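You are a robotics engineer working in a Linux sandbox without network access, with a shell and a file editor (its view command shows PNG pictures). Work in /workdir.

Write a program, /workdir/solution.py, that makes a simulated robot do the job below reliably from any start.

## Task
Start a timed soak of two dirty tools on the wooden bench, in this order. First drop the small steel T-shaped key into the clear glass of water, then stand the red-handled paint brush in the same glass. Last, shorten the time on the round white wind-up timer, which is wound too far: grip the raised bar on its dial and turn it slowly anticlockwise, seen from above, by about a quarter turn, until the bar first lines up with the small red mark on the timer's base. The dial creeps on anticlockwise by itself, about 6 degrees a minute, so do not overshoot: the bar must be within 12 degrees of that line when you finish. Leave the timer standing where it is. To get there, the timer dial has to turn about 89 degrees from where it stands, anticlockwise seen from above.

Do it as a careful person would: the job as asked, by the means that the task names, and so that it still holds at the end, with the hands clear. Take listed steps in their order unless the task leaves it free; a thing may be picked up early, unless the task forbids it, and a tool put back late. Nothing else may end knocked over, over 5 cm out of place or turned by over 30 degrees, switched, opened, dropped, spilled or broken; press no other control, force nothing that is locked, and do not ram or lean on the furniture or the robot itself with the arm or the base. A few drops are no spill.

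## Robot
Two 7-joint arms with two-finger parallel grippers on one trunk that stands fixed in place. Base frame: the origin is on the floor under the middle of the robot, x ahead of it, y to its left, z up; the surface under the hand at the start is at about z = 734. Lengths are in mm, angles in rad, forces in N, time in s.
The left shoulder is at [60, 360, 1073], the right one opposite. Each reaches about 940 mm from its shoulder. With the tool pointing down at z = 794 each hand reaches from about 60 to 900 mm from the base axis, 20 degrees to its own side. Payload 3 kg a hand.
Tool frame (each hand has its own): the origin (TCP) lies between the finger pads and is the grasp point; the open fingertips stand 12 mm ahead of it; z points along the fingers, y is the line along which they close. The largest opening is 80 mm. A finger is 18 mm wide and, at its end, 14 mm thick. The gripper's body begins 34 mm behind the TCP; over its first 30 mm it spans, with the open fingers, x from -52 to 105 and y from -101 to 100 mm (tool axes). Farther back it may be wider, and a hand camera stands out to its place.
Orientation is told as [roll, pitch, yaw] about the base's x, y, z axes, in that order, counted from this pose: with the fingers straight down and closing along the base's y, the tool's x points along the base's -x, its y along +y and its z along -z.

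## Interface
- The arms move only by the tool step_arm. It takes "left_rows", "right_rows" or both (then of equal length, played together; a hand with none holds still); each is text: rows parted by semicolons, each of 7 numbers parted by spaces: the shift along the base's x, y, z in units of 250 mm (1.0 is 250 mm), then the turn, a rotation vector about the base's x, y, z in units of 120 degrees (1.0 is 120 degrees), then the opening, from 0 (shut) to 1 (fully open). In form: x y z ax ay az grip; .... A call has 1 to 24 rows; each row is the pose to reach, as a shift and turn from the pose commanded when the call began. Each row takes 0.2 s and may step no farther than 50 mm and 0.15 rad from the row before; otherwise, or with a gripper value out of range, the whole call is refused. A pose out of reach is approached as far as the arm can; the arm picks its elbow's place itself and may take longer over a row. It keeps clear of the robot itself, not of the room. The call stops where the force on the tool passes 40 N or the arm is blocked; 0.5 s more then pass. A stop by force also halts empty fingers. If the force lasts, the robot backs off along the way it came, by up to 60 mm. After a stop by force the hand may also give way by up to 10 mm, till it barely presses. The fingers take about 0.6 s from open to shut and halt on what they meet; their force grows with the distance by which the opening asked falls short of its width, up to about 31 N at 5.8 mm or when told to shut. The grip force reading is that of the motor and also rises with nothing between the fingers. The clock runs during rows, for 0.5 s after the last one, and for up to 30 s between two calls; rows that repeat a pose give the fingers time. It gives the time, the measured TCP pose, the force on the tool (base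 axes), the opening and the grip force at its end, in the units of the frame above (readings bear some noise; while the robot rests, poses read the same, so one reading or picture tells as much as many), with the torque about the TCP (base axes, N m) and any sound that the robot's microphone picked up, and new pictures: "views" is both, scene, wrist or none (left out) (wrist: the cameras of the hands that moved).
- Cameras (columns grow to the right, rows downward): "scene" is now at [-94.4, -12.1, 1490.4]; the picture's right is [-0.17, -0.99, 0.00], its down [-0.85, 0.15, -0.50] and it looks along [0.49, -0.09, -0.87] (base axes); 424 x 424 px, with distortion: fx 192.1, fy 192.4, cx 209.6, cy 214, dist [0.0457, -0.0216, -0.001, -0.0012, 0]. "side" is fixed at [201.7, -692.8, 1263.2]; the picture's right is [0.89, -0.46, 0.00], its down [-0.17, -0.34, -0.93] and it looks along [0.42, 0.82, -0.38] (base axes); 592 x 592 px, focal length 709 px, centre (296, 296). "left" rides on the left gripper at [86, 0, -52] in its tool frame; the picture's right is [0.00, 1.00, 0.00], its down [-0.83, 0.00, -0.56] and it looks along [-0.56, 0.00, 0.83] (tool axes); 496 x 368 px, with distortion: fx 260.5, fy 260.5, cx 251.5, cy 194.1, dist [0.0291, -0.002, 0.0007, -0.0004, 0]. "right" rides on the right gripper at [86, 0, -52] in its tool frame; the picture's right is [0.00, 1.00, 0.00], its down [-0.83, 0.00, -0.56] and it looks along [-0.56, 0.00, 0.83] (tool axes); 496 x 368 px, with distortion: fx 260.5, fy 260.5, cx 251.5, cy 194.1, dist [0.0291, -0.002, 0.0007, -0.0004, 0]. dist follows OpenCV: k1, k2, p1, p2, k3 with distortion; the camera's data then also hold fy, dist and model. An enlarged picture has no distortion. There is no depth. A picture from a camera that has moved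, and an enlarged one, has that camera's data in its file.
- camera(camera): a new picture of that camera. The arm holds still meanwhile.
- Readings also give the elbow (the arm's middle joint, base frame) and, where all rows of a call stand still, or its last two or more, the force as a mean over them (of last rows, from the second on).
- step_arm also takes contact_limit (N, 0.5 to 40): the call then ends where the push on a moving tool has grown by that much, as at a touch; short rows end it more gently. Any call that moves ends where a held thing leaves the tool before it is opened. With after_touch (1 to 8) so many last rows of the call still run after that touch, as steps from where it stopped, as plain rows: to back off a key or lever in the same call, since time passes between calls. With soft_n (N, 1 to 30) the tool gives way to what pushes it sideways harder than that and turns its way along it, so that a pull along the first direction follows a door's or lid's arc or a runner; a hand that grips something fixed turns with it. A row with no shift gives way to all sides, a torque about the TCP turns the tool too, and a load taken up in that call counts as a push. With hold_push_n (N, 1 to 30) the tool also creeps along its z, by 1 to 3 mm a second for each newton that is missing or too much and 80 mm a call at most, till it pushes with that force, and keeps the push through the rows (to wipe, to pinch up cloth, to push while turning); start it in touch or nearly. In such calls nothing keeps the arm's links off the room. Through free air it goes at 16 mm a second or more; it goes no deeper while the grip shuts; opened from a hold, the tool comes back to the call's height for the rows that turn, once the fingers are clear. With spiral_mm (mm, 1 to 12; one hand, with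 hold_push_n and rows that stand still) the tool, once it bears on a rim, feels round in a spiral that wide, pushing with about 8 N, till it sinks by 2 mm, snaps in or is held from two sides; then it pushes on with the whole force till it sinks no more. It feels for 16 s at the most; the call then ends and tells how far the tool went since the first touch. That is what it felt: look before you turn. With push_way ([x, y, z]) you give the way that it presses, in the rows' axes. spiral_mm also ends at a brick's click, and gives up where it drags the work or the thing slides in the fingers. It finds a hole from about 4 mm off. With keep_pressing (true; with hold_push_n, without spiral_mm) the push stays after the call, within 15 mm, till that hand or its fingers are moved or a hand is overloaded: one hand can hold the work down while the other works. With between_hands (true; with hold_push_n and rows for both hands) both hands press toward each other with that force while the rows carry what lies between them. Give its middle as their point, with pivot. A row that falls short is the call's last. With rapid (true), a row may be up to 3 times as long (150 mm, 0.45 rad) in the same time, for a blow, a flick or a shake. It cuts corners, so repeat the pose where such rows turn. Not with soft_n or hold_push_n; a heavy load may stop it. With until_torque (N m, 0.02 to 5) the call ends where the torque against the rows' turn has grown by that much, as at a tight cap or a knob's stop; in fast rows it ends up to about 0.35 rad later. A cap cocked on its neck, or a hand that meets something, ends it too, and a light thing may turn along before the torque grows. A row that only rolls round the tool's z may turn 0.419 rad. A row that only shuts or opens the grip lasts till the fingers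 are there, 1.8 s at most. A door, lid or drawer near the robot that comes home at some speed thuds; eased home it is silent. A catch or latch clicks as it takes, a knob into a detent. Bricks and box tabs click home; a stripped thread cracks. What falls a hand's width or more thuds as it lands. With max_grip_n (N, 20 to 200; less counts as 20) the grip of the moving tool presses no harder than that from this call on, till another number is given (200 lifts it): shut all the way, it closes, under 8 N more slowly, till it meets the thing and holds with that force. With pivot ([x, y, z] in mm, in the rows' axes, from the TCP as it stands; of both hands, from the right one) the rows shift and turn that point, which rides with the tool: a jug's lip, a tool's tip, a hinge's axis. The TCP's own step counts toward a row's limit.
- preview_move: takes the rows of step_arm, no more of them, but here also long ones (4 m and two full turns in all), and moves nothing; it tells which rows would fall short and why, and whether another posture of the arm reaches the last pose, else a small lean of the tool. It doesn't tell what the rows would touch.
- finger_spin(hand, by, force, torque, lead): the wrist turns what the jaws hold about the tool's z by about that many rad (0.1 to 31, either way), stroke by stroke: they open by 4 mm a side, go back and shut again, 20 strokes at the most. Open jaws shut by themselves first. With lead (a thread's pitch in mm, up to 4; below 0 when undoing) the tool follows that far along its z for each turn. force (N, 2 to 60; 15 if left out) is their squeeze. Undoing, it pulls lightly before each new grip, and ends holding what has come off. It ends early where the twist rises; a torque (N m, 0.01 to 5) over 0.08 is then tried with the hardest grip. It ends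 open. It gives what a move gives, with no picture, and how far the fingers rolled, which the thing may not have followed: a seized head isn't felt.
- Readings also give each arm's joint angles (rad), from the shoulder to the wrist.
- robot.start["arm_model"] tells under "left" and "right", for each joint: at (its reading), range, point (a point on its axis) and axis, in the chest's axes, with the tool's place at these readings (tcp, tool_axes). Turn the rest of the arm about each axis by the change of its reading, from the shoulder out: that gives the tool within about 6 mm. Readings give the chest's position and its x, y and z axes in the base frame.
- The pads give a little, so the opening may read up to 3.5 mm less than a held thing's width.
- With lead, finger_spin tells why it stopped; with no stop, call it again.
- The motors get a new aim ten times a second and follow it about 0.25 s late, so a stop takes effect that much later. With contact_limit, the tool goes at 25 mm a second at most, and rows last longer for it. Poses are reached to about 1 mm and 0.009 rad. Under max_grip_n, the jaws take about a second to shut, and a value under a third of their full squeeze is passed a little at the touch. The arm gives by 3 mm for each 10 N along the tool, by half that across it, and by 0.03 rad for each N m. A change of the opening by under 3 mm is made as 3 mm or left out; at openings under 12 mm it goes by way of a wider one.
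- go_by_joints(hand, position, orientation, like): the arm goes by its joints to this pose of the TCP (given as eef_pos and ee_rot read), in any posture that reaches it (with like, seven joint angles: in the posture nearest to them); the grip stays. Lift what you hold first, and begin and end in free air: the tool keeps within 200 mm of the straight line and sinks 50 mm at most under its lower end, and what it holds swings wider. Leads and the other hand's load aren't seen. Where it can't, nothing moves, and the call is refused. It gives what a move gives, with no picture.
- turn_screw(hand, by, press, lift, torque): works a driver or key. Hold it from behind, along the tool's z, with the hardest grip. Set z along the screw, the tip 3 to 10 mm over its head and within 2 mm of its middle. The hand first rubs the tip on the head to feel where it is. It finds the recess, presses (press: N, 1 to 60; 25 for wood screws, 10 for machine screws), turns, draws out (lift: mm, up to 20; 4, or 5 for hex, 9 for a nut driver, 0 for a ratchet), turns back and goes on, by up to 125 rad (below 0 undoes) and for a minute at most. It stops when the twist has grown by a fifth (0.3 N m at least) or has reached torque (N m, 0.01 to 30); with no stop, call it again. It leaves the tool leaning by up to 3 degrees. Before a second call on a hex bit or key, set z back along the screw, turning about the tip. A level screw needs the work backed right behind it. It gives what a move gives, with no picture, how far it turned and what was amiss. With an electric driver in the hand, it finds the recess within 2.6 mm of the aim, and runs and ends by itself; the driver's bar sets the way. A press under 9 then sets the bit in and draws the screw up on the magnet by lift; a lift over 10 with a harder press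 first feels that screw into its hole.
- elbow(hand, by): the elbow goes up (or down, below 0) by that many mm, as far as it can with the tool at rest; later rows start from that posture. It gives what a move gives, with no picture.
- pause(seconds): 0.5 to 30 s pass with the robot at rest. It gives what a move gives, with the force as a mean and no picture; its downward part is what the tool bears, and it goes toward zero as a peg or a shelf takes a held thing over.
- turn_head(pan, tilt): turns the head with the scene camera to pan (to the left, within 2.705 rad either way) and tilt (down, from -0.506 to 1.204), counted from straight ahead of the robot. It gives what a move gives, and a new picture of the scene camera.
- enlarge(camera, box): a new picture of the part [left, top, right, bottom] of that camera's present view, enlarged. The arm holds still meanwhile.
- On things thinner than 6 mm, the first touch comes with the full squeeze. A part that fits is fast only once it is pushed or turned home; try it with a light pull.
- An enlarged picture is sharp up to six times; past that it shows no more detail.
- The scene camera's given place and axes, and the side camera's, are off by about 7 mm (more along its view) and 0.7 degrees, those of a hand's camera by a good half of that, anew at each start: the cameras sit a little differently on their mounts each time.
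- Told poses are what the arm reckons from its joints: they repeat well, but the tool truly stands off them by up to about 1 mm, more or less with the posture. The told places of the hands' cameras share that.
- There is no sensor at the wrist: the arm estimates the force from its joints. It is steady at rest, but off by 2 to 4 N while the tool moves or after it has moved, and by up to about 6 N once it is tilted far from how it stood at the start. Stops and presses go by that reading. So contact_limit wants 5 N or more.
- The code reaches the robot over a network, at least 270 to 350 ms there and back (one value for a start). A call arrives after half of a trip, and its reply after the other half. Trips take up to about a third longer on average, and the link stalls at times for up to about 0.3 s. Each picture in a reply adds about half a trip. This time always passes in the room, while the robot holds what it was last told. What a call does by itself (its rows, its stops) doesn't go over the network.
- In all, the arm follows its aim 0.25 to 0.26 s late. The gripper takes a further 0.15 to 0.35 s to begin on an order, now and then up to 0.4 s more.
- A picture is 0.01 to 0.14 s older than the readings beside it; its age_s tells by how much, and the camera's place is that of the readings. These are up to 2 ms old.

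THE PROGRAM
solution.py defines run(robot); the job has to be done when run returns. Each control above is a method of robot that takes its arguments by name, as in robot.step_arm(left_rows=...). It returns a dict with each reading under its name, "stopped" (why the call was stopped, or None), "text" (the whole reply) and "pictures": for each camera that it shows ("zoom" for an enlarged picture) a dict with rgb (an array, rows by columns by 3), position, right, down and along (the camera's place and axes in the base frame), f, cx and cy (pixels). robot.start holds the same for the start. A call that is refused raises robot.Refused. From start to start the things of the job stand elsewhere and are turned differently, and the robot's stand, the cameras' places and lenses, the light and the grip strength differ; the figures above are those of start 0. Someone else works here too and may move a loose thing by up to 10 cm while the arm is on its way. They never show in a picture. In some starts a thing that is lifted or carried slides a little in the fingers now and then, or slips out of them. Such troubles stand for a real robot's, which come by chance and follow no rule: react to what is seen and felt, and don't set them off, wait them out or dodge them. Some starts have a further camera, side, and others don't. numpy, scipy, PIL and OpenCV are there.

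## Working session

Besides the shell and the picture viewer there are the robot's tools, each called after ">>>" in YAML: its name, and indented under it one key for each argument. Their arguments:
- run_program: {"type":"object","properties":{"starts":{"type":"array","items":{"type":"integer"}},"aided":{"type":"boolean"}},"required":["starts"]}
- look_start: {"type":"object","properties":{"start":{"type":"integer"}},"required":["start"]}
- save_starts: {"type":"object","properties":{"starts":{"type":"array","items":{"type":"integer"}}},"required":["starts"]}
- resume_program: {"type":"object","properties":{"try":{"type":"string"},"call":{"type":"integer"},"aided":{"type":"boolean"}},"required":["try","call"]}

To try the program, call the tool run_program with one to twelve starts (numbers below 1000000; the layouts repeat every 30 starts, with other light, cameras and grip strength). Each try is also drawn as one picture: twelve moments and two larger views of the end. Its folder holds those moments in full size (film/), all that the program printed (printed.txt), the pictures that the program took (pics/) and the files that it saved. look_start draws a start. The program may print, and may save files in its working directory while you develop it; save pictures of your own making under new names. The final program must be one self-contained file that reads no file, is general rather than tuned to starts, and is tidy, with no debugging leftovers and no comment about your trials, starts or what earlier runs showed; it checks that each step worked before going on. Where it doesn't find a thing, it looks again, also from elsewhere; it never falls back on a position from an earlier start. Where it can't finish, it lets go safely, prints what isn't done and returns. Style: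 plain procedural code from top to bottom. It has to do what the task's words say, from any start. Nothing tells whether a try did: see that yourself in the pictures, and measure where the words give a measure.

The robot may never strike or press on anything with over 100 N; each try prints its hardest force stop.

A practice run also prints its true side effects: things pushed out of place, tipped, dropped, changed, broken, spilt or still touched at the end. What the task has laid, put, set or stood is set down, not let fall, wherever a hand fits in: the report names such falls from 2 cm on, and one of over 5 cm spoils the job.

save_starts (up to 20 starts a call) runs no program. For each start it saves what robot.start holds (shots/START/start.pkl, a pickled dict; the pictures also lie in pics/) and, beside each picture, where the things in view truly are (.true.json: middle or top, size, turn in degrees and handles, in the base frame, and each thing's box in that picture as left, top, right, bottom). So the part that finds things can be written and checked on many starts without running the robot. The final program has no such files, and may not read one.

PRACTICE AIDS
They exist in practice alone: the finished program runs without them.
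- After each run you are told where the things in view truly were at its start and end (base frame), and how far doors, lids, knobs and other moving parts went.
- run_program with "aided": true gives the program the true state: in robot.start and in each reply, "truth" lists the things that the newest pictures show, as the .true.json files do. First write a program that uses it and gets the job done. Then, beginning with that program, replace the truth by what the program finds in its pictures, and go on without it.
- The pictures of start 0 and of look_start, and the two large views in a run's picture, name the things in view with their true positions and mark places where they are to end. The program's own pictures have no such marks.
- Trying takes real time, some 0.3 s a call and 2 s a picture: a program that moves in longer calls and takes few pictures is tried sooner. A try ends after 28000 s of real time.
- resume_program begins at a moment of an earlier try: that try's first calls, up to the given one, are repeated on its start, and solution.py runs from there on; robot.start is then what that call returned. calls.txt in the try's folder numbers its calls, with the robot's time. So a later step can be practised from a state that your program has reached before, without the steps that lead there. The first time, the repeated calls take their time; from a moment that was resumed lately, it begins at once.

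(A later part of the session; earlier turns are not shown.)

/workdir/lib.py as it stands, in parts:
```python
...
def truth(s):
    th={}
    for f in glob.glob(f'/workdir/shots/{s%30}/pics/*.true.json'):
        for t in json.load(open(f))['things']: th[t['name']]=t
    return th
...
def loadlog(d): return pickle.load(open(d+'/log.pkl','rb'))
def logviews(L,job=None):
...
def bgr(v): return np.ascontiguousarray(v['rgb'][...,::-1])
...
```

View /workdir/runs/010_start60/film.png

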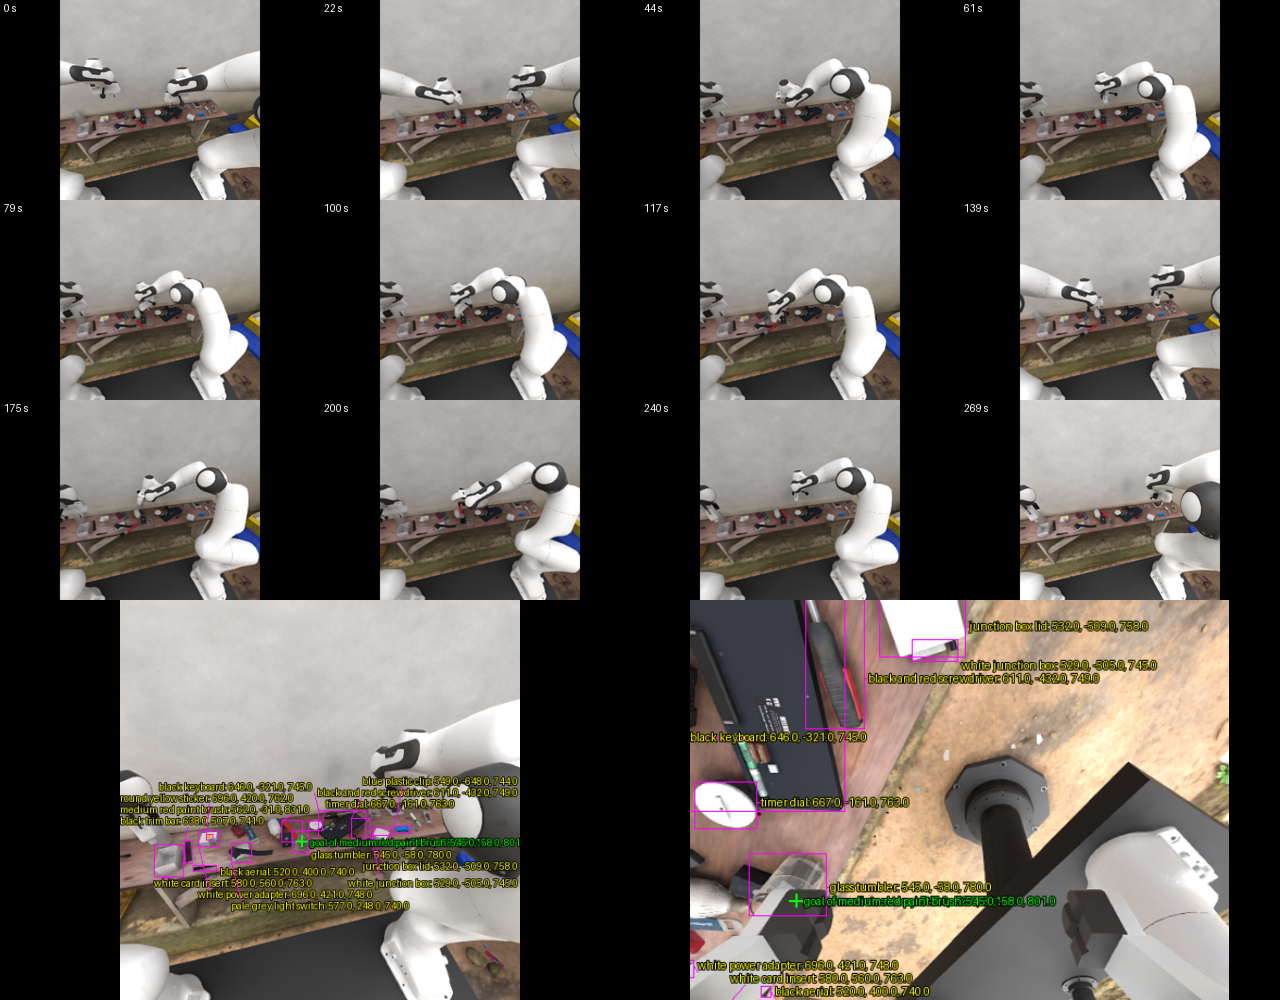

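```bash
cd /workdir && cat mont.py && python3 -c "
from lib import *
L=loadlog('runs/010_start60'); job,V=logviews(L)
ims=[cv2.resize(bgr(v),(496,368)) for v in V if v['call'] in (39,42,46,49,85,96,97,100,102,105,107,111)]
print([v['call'] for v in V])
rows=[np.hstack(ims[i:i+4]) for i in range(0,12,4)]
cv2.imwrite('view/m.png',np.vstack(rows))
for s in range(30):
    T=truth(s); g=[t for n,t in T.items() if 'glass tumbler' in n][0]; b=[t for n,t in T.items() if 'paint brush' in n][0]; k=[t for n,t in T.items() if 't key' in n][0]; d=[t for n,t in T.items() if 'wind-up' in n][0]
    o=np.array(d['centre'])[:2]
    print(s,'timer',o,'glass',np.array(g['centre'])[:2]-o,'brush',np.array(b['centre'])[:2]-o,b['yaw'],'key',np.array(k['centre'])[:2]-o,k['yaw'])
"
```

```text
import sys,cv2,numpy as np
def mont(files,out,cols,scale=1.0):
    ims=[cv2.imread(f) if isinstance(f,str) else f for f in files]
    h=max(i.shape[0] for i in ims); w=max(i.shape[1] for i in ims)
    rows=(len(ims)+cols-1)//cols
    M=np.zeros((rows*h,cols*w,3),np.uint8)
    for k,i in enumerate(ims): M[k//cols*h:k//cols*h+i.shape[0],k%cols*w:k%cols*w+i.shape[1]]=i
    if scale!=1: M=cv2.resize(M,None,fx=scale,fy=scale,interpolation=cv2.INTER_CUBIC if scale>1 else cv2.INTER_AREA)
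    cv2.imwrite(out,M)
if __name__=='__main__':
    mont(sys.argv[4:],sys.argv[1],int(sys.argv[2]),float(sys.argv[3]))
[3, 5, 7, 9, 11, 13, 16, 18, 20, 22, 24, 26, 30, 39, 42, 46, 49, 59, 61, 63, 65, 67, 69, 72, 74, 76, 78, 80, 82, 85, 96, 97, 100, 102, 105, 107, 111, 118, 120, 122, 126]
0 timer [ 667. -163.] glass [-122.  105.] brush [-76. 229.] 31.0 key [-31. 104.] 86.0Traceback (most recent call last):
  File "<string>", line 9, in <module>
    T=truth(s); g=[t for n,t in T.items() if 'glass tumbler' in n][0]; b=[t for n,t in T.items() if 'paint brush' in n][0]; k=[t for n,t in T.items() if 't key' in n][0]; d=[t for n,t in T.items() if 'wind-up' in n][0]
                                                                                                                                                                             ~~~~~~~~~~~~~~~~~~~~~~~~~~~~~~~~~~~~~~~~~~^^^
IndexError: list index out of range
```

View /workdir/view/m.png

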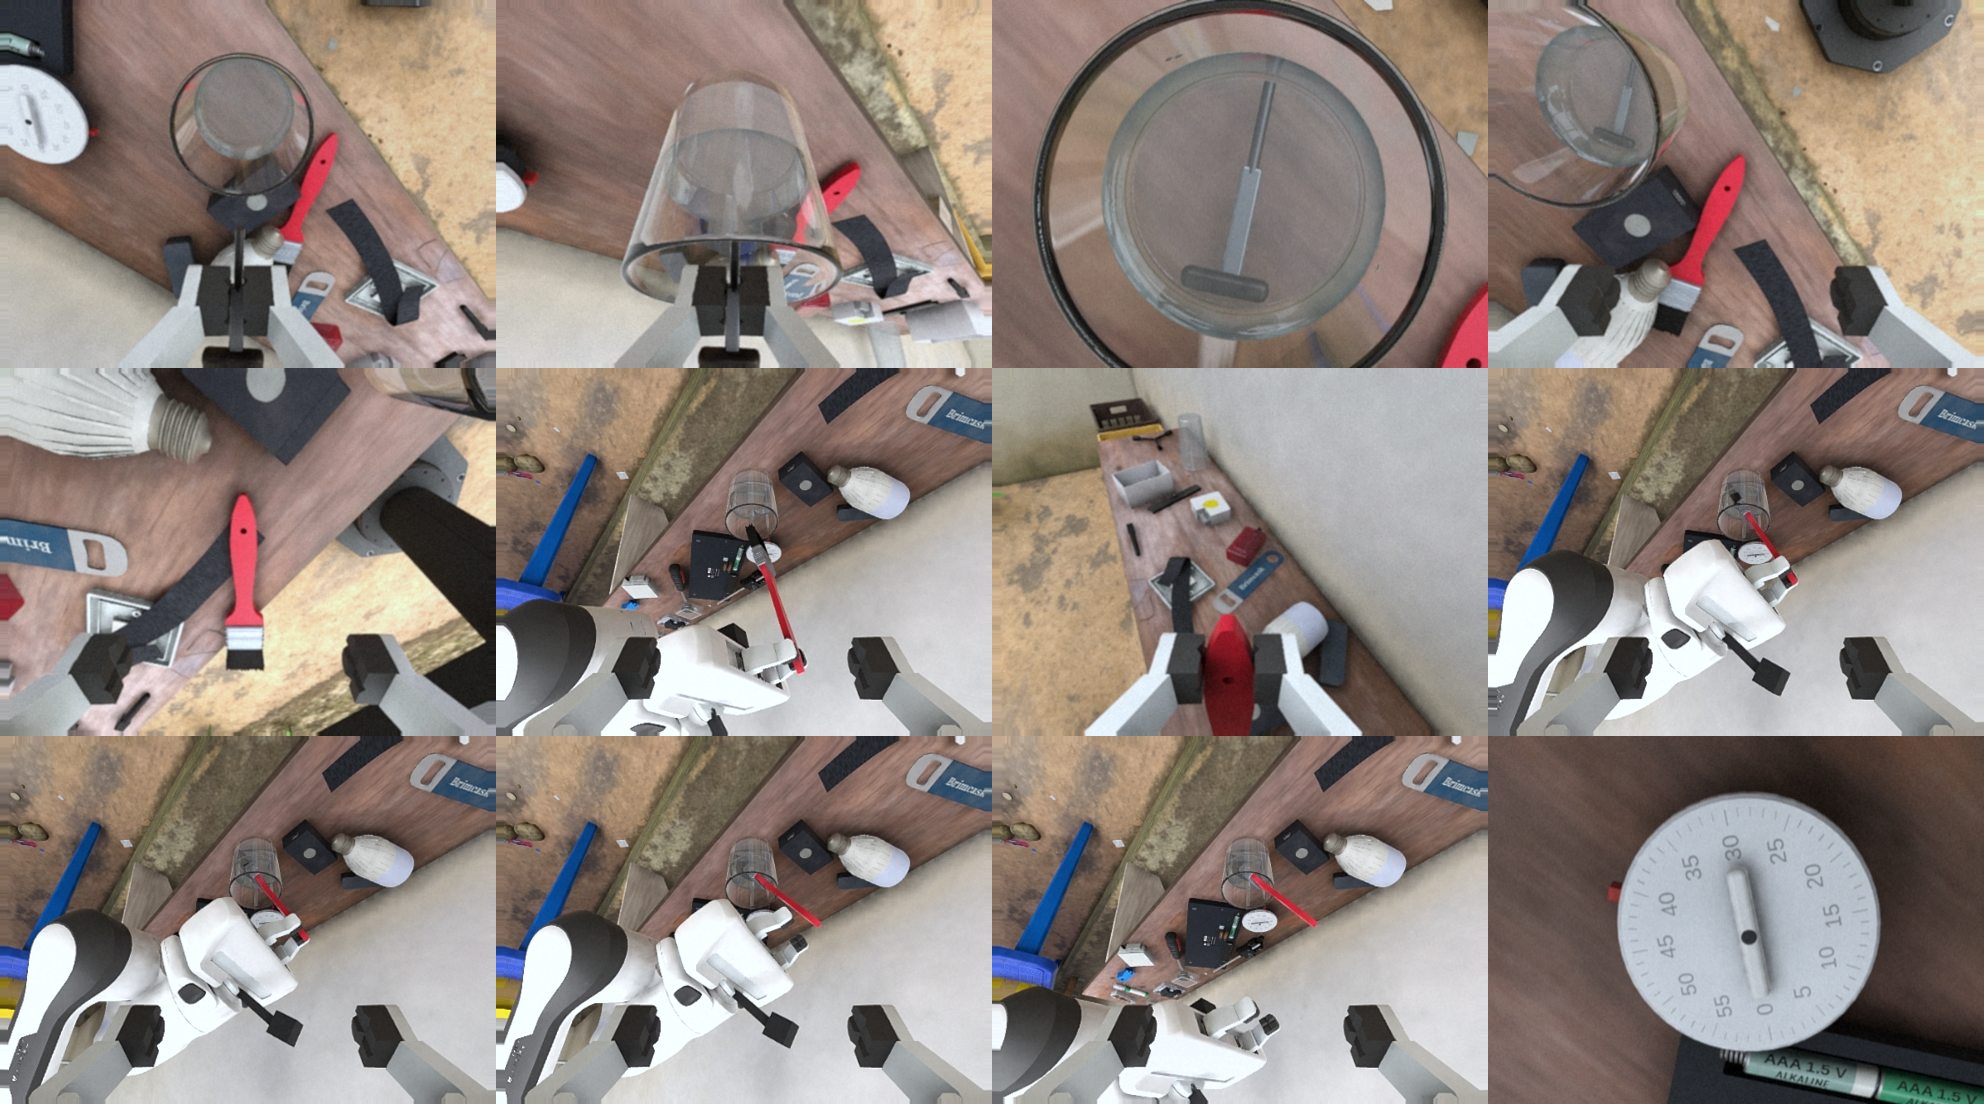

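```bash
cd /workdir && python3 -c "
from lib import *
def f(T,k): 
    r=[t for n,t in T.items() if k in n]; return r[0] if r else None
for s in range(30):
    T=truth(s); g=f(T,'glass tumbler'); b=f(T,'paint brush'); k=f(T,'t key'); d=f(T,'wind-up')
    o=np.array(d['centre'])[:2]
    print(s,'timer',o,d['yaw'],'glass',np.array(g['centre'])[:2]-o,'brush',np.array(b['centre'])[:2]-o,b['yaw'],'key',k and (np.array(k['centre'])[:2]-o,k['yaw']))
print(g,b,d)
"
```

```text
0 timer [ 667. -163.] -63.0 glass [-122.  105.] brush [-76. 229.] 31.0 key (array([-31., 104.]), 86.0)Traceback (most recent call last):
  File "<string>", line 7, in <module>
    o=np.array(d['centre'])[:2]
               ~^^^^^^^^^^
TypeError: 'NoneType' object is not subscriptable
```

```bash
cd /workdir && ls shots | tr '\n' ' '; python3 -c "
from lib import *
def f(T,k): 
    r=[t for n,t in T.items() if k in n]; return r[0] if r else None
for s in range(30):
    T=truth(s); g=f(T,'glass tumbler'); b=f(T,'paint brush'); k=f(T,'t key'); d=f(T,'timer')
    o=np.array(d['centre'])[:2]
    print(s,'timer',o,'glass',np.array(g['centre'])[:2]-o,'brush',np.array(b['centre'])[:2]-o,b['yaw'],'key',k and (np.array(k['centre'])[:2]-o,k['yaw']))
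print(g,b,d)
"
```

```text
0 1 10 11 12 13 14 15 16 17 18 19 2 20 21 22 23 24 25 26 27 28 29 3 4 5 6 7 8 9 0 timer [ 667. -163.] glass [-122.  105.] brush [-76. 229.] 31.0 key (array([-31., 104.]), 86.0)
1 timer [ 717. -113.] glass [-122.  105.] brush [-76. 229.] 31.0 key (array([-115.,   34.]), -5.0)
2 timer [ 767. -113.] glass [-122.  105.] brush [-76. 229.] 31.0 key (array([-1., 86.]), -154.0)
3 timer [667. -63.] glass [-122.  105.] brush [-76. 229.] 31.0 key (array([-32.,  93.]), -41.0)
4 timer [717. -63.] glass [-122.  105.] brush [-76. 229.] 31.0 key (array([-131.,   33.]), 5.0)
5 timer [ 667. -163.] glass [-126.   77.] brush [-76. 229.] 31.0 key (array([  6., 108.]), 150.0)
6 timer [717. -63.] glass [-122.  105.] brush [-76. 229.] 31.0 key (array([-22.,  98.]), -6.0)
7 timer [ 667. -113.] glass [-122.  105.] brush [-76. 229.] 31.0 key (array([-168.,  -86.]), -94.0)
8 timer [ 667. -113.] glass [-122.  105.] brush [-76. 229.] 31.0 key (array([ -6., 101.]), 170.0)
9 timer [767. -63.] glass [-148.   89.] brush [-76. 230.] 31.0 key (array([-40., 102.]), 62.0)
10 timer [ 767. -113.] glass [-126.   70.] brush [-76. 229.] 31.0 key (array([-40., 102.]), 80.0)
11 timer [717. -63.] glass [-145.   89.] brush [-76. 229.] 31.0 key (array([-13.,  86.]), 173.0)
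12 timer [ 667. -113.] glass [-122.  105.] brush [-76. 229.] 31.0 key (array([-137.,   26.]), 0.0)
13 timer [ 717. -113.] glass [-122.  105.] brush [-76. 229.] 31.0 key (array([-108.,   34.]), -12.0)
14 timer [ 717. -113.] glass [-122.  105.] brush [-76. 230.] 31.0 key (array([-98.,  28.]), 10.0)
15 timer [717. -63.] glass [-135.   68.] brush [-76. 229.] 31.0 key (array([19., 92.]), -162.0)
16 timer [ 667. -113.] glass [-122.  105.] brush [-76. 229.] 31.0 key (array([-28.,  83.]), -16.0)
17 timer [ 717. -113.] glass [-122.  105.] brush [-76. 229.] 31.0 key (array([31., 85.]), -164.0)
18 timer [ 767. -113.] glass [-122.  105.] brush [-76. 229.] 31.0 key (array([ 55., 112.]), -19.0)
19 timer [ 717. -113.] glass [-122.  105.] brush [-76. 229.] 31.0 key (array([-11.,  91.]), -136.0)
20 timer [767. -63.] glass [-114.   68.] brush [-76. 229.] 31.0 key (array([-34.,  96.]), -99.0)
21 timer [667. -63.] glass [-122.  105.] brush [-76. 229.] 31.0 key (array([  0., 101.]), 151.0)
22 timer [717. -63.] glass [-122.  105.] brush [-76. 230.] 31.0 key (array([-36.,  88.]), 18.0)
23 timer [ 717. -113.] glass [-122.  105.] brush [-76. 229.] 31.0 key (array([-150.,   31.]), -171.0)
24 timer [ 717. -113.] glass [-122.  105.] brush [-76. 229.] 31.0 key (array([ -6., 105.]), 10.0)
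25 timer [ 717. -113.] glass [-122.  105.] brush [-76. 229.] 31.0 key (array([-50., 102.]), 90.0)
26 timer [ 667. -113.] glass [-122.  105.] brush [-76. 230.] 31.0 key (array([-150.,   38.]), 176.0)
27 timer [ 717. -163.] glass [-128.   67.] brush [-76. 229.] 31.0 key (array([-34., 114.]), 17.0)
28 timer [ 717. -113.] glass [-122.  105.] brush [-76. 229.] 31.0 key (array([-15., 101.]), -117.0)
29 timer [ 717. -113.] glass [-109.   91.] brush [-76. 229.] 31.0 key (array([-8., 93.]), -177.0)
{'name': 'glass tumbler', 'centre': [608.0, -22.0, 780.0], 'size': [80.0, 78.0, 92.0], 'yaw': -92.0, 'tilt': 0, 'foot_top_z': [734.0, 826.0], 'box': [-15, 95, 64, 181]} {'name': 'medium red paint brush', 'centre': [641.0, 116.0, 741.0], 'size': [195.0, 40.0, 14.0], 'yaw': 31.0, 'tilt': 0, 'foot_top_z': [734.0, 749.0], 'box': [83, 84, 195, 201]} {'name': 'timer dial', 'centre': [717.0, -113.0, 763.0], 'handles': [[717.0, -113.0, 768.0]], 'moves': 'turns', 'axis': [0.0, 0.0, -1.0], 'pivot': [717.0, -113.0, 762.0], 'now': 268.9, 'shut_open': [0.0, 330.0], 'box': [-14, 180, 25, 218]}
```

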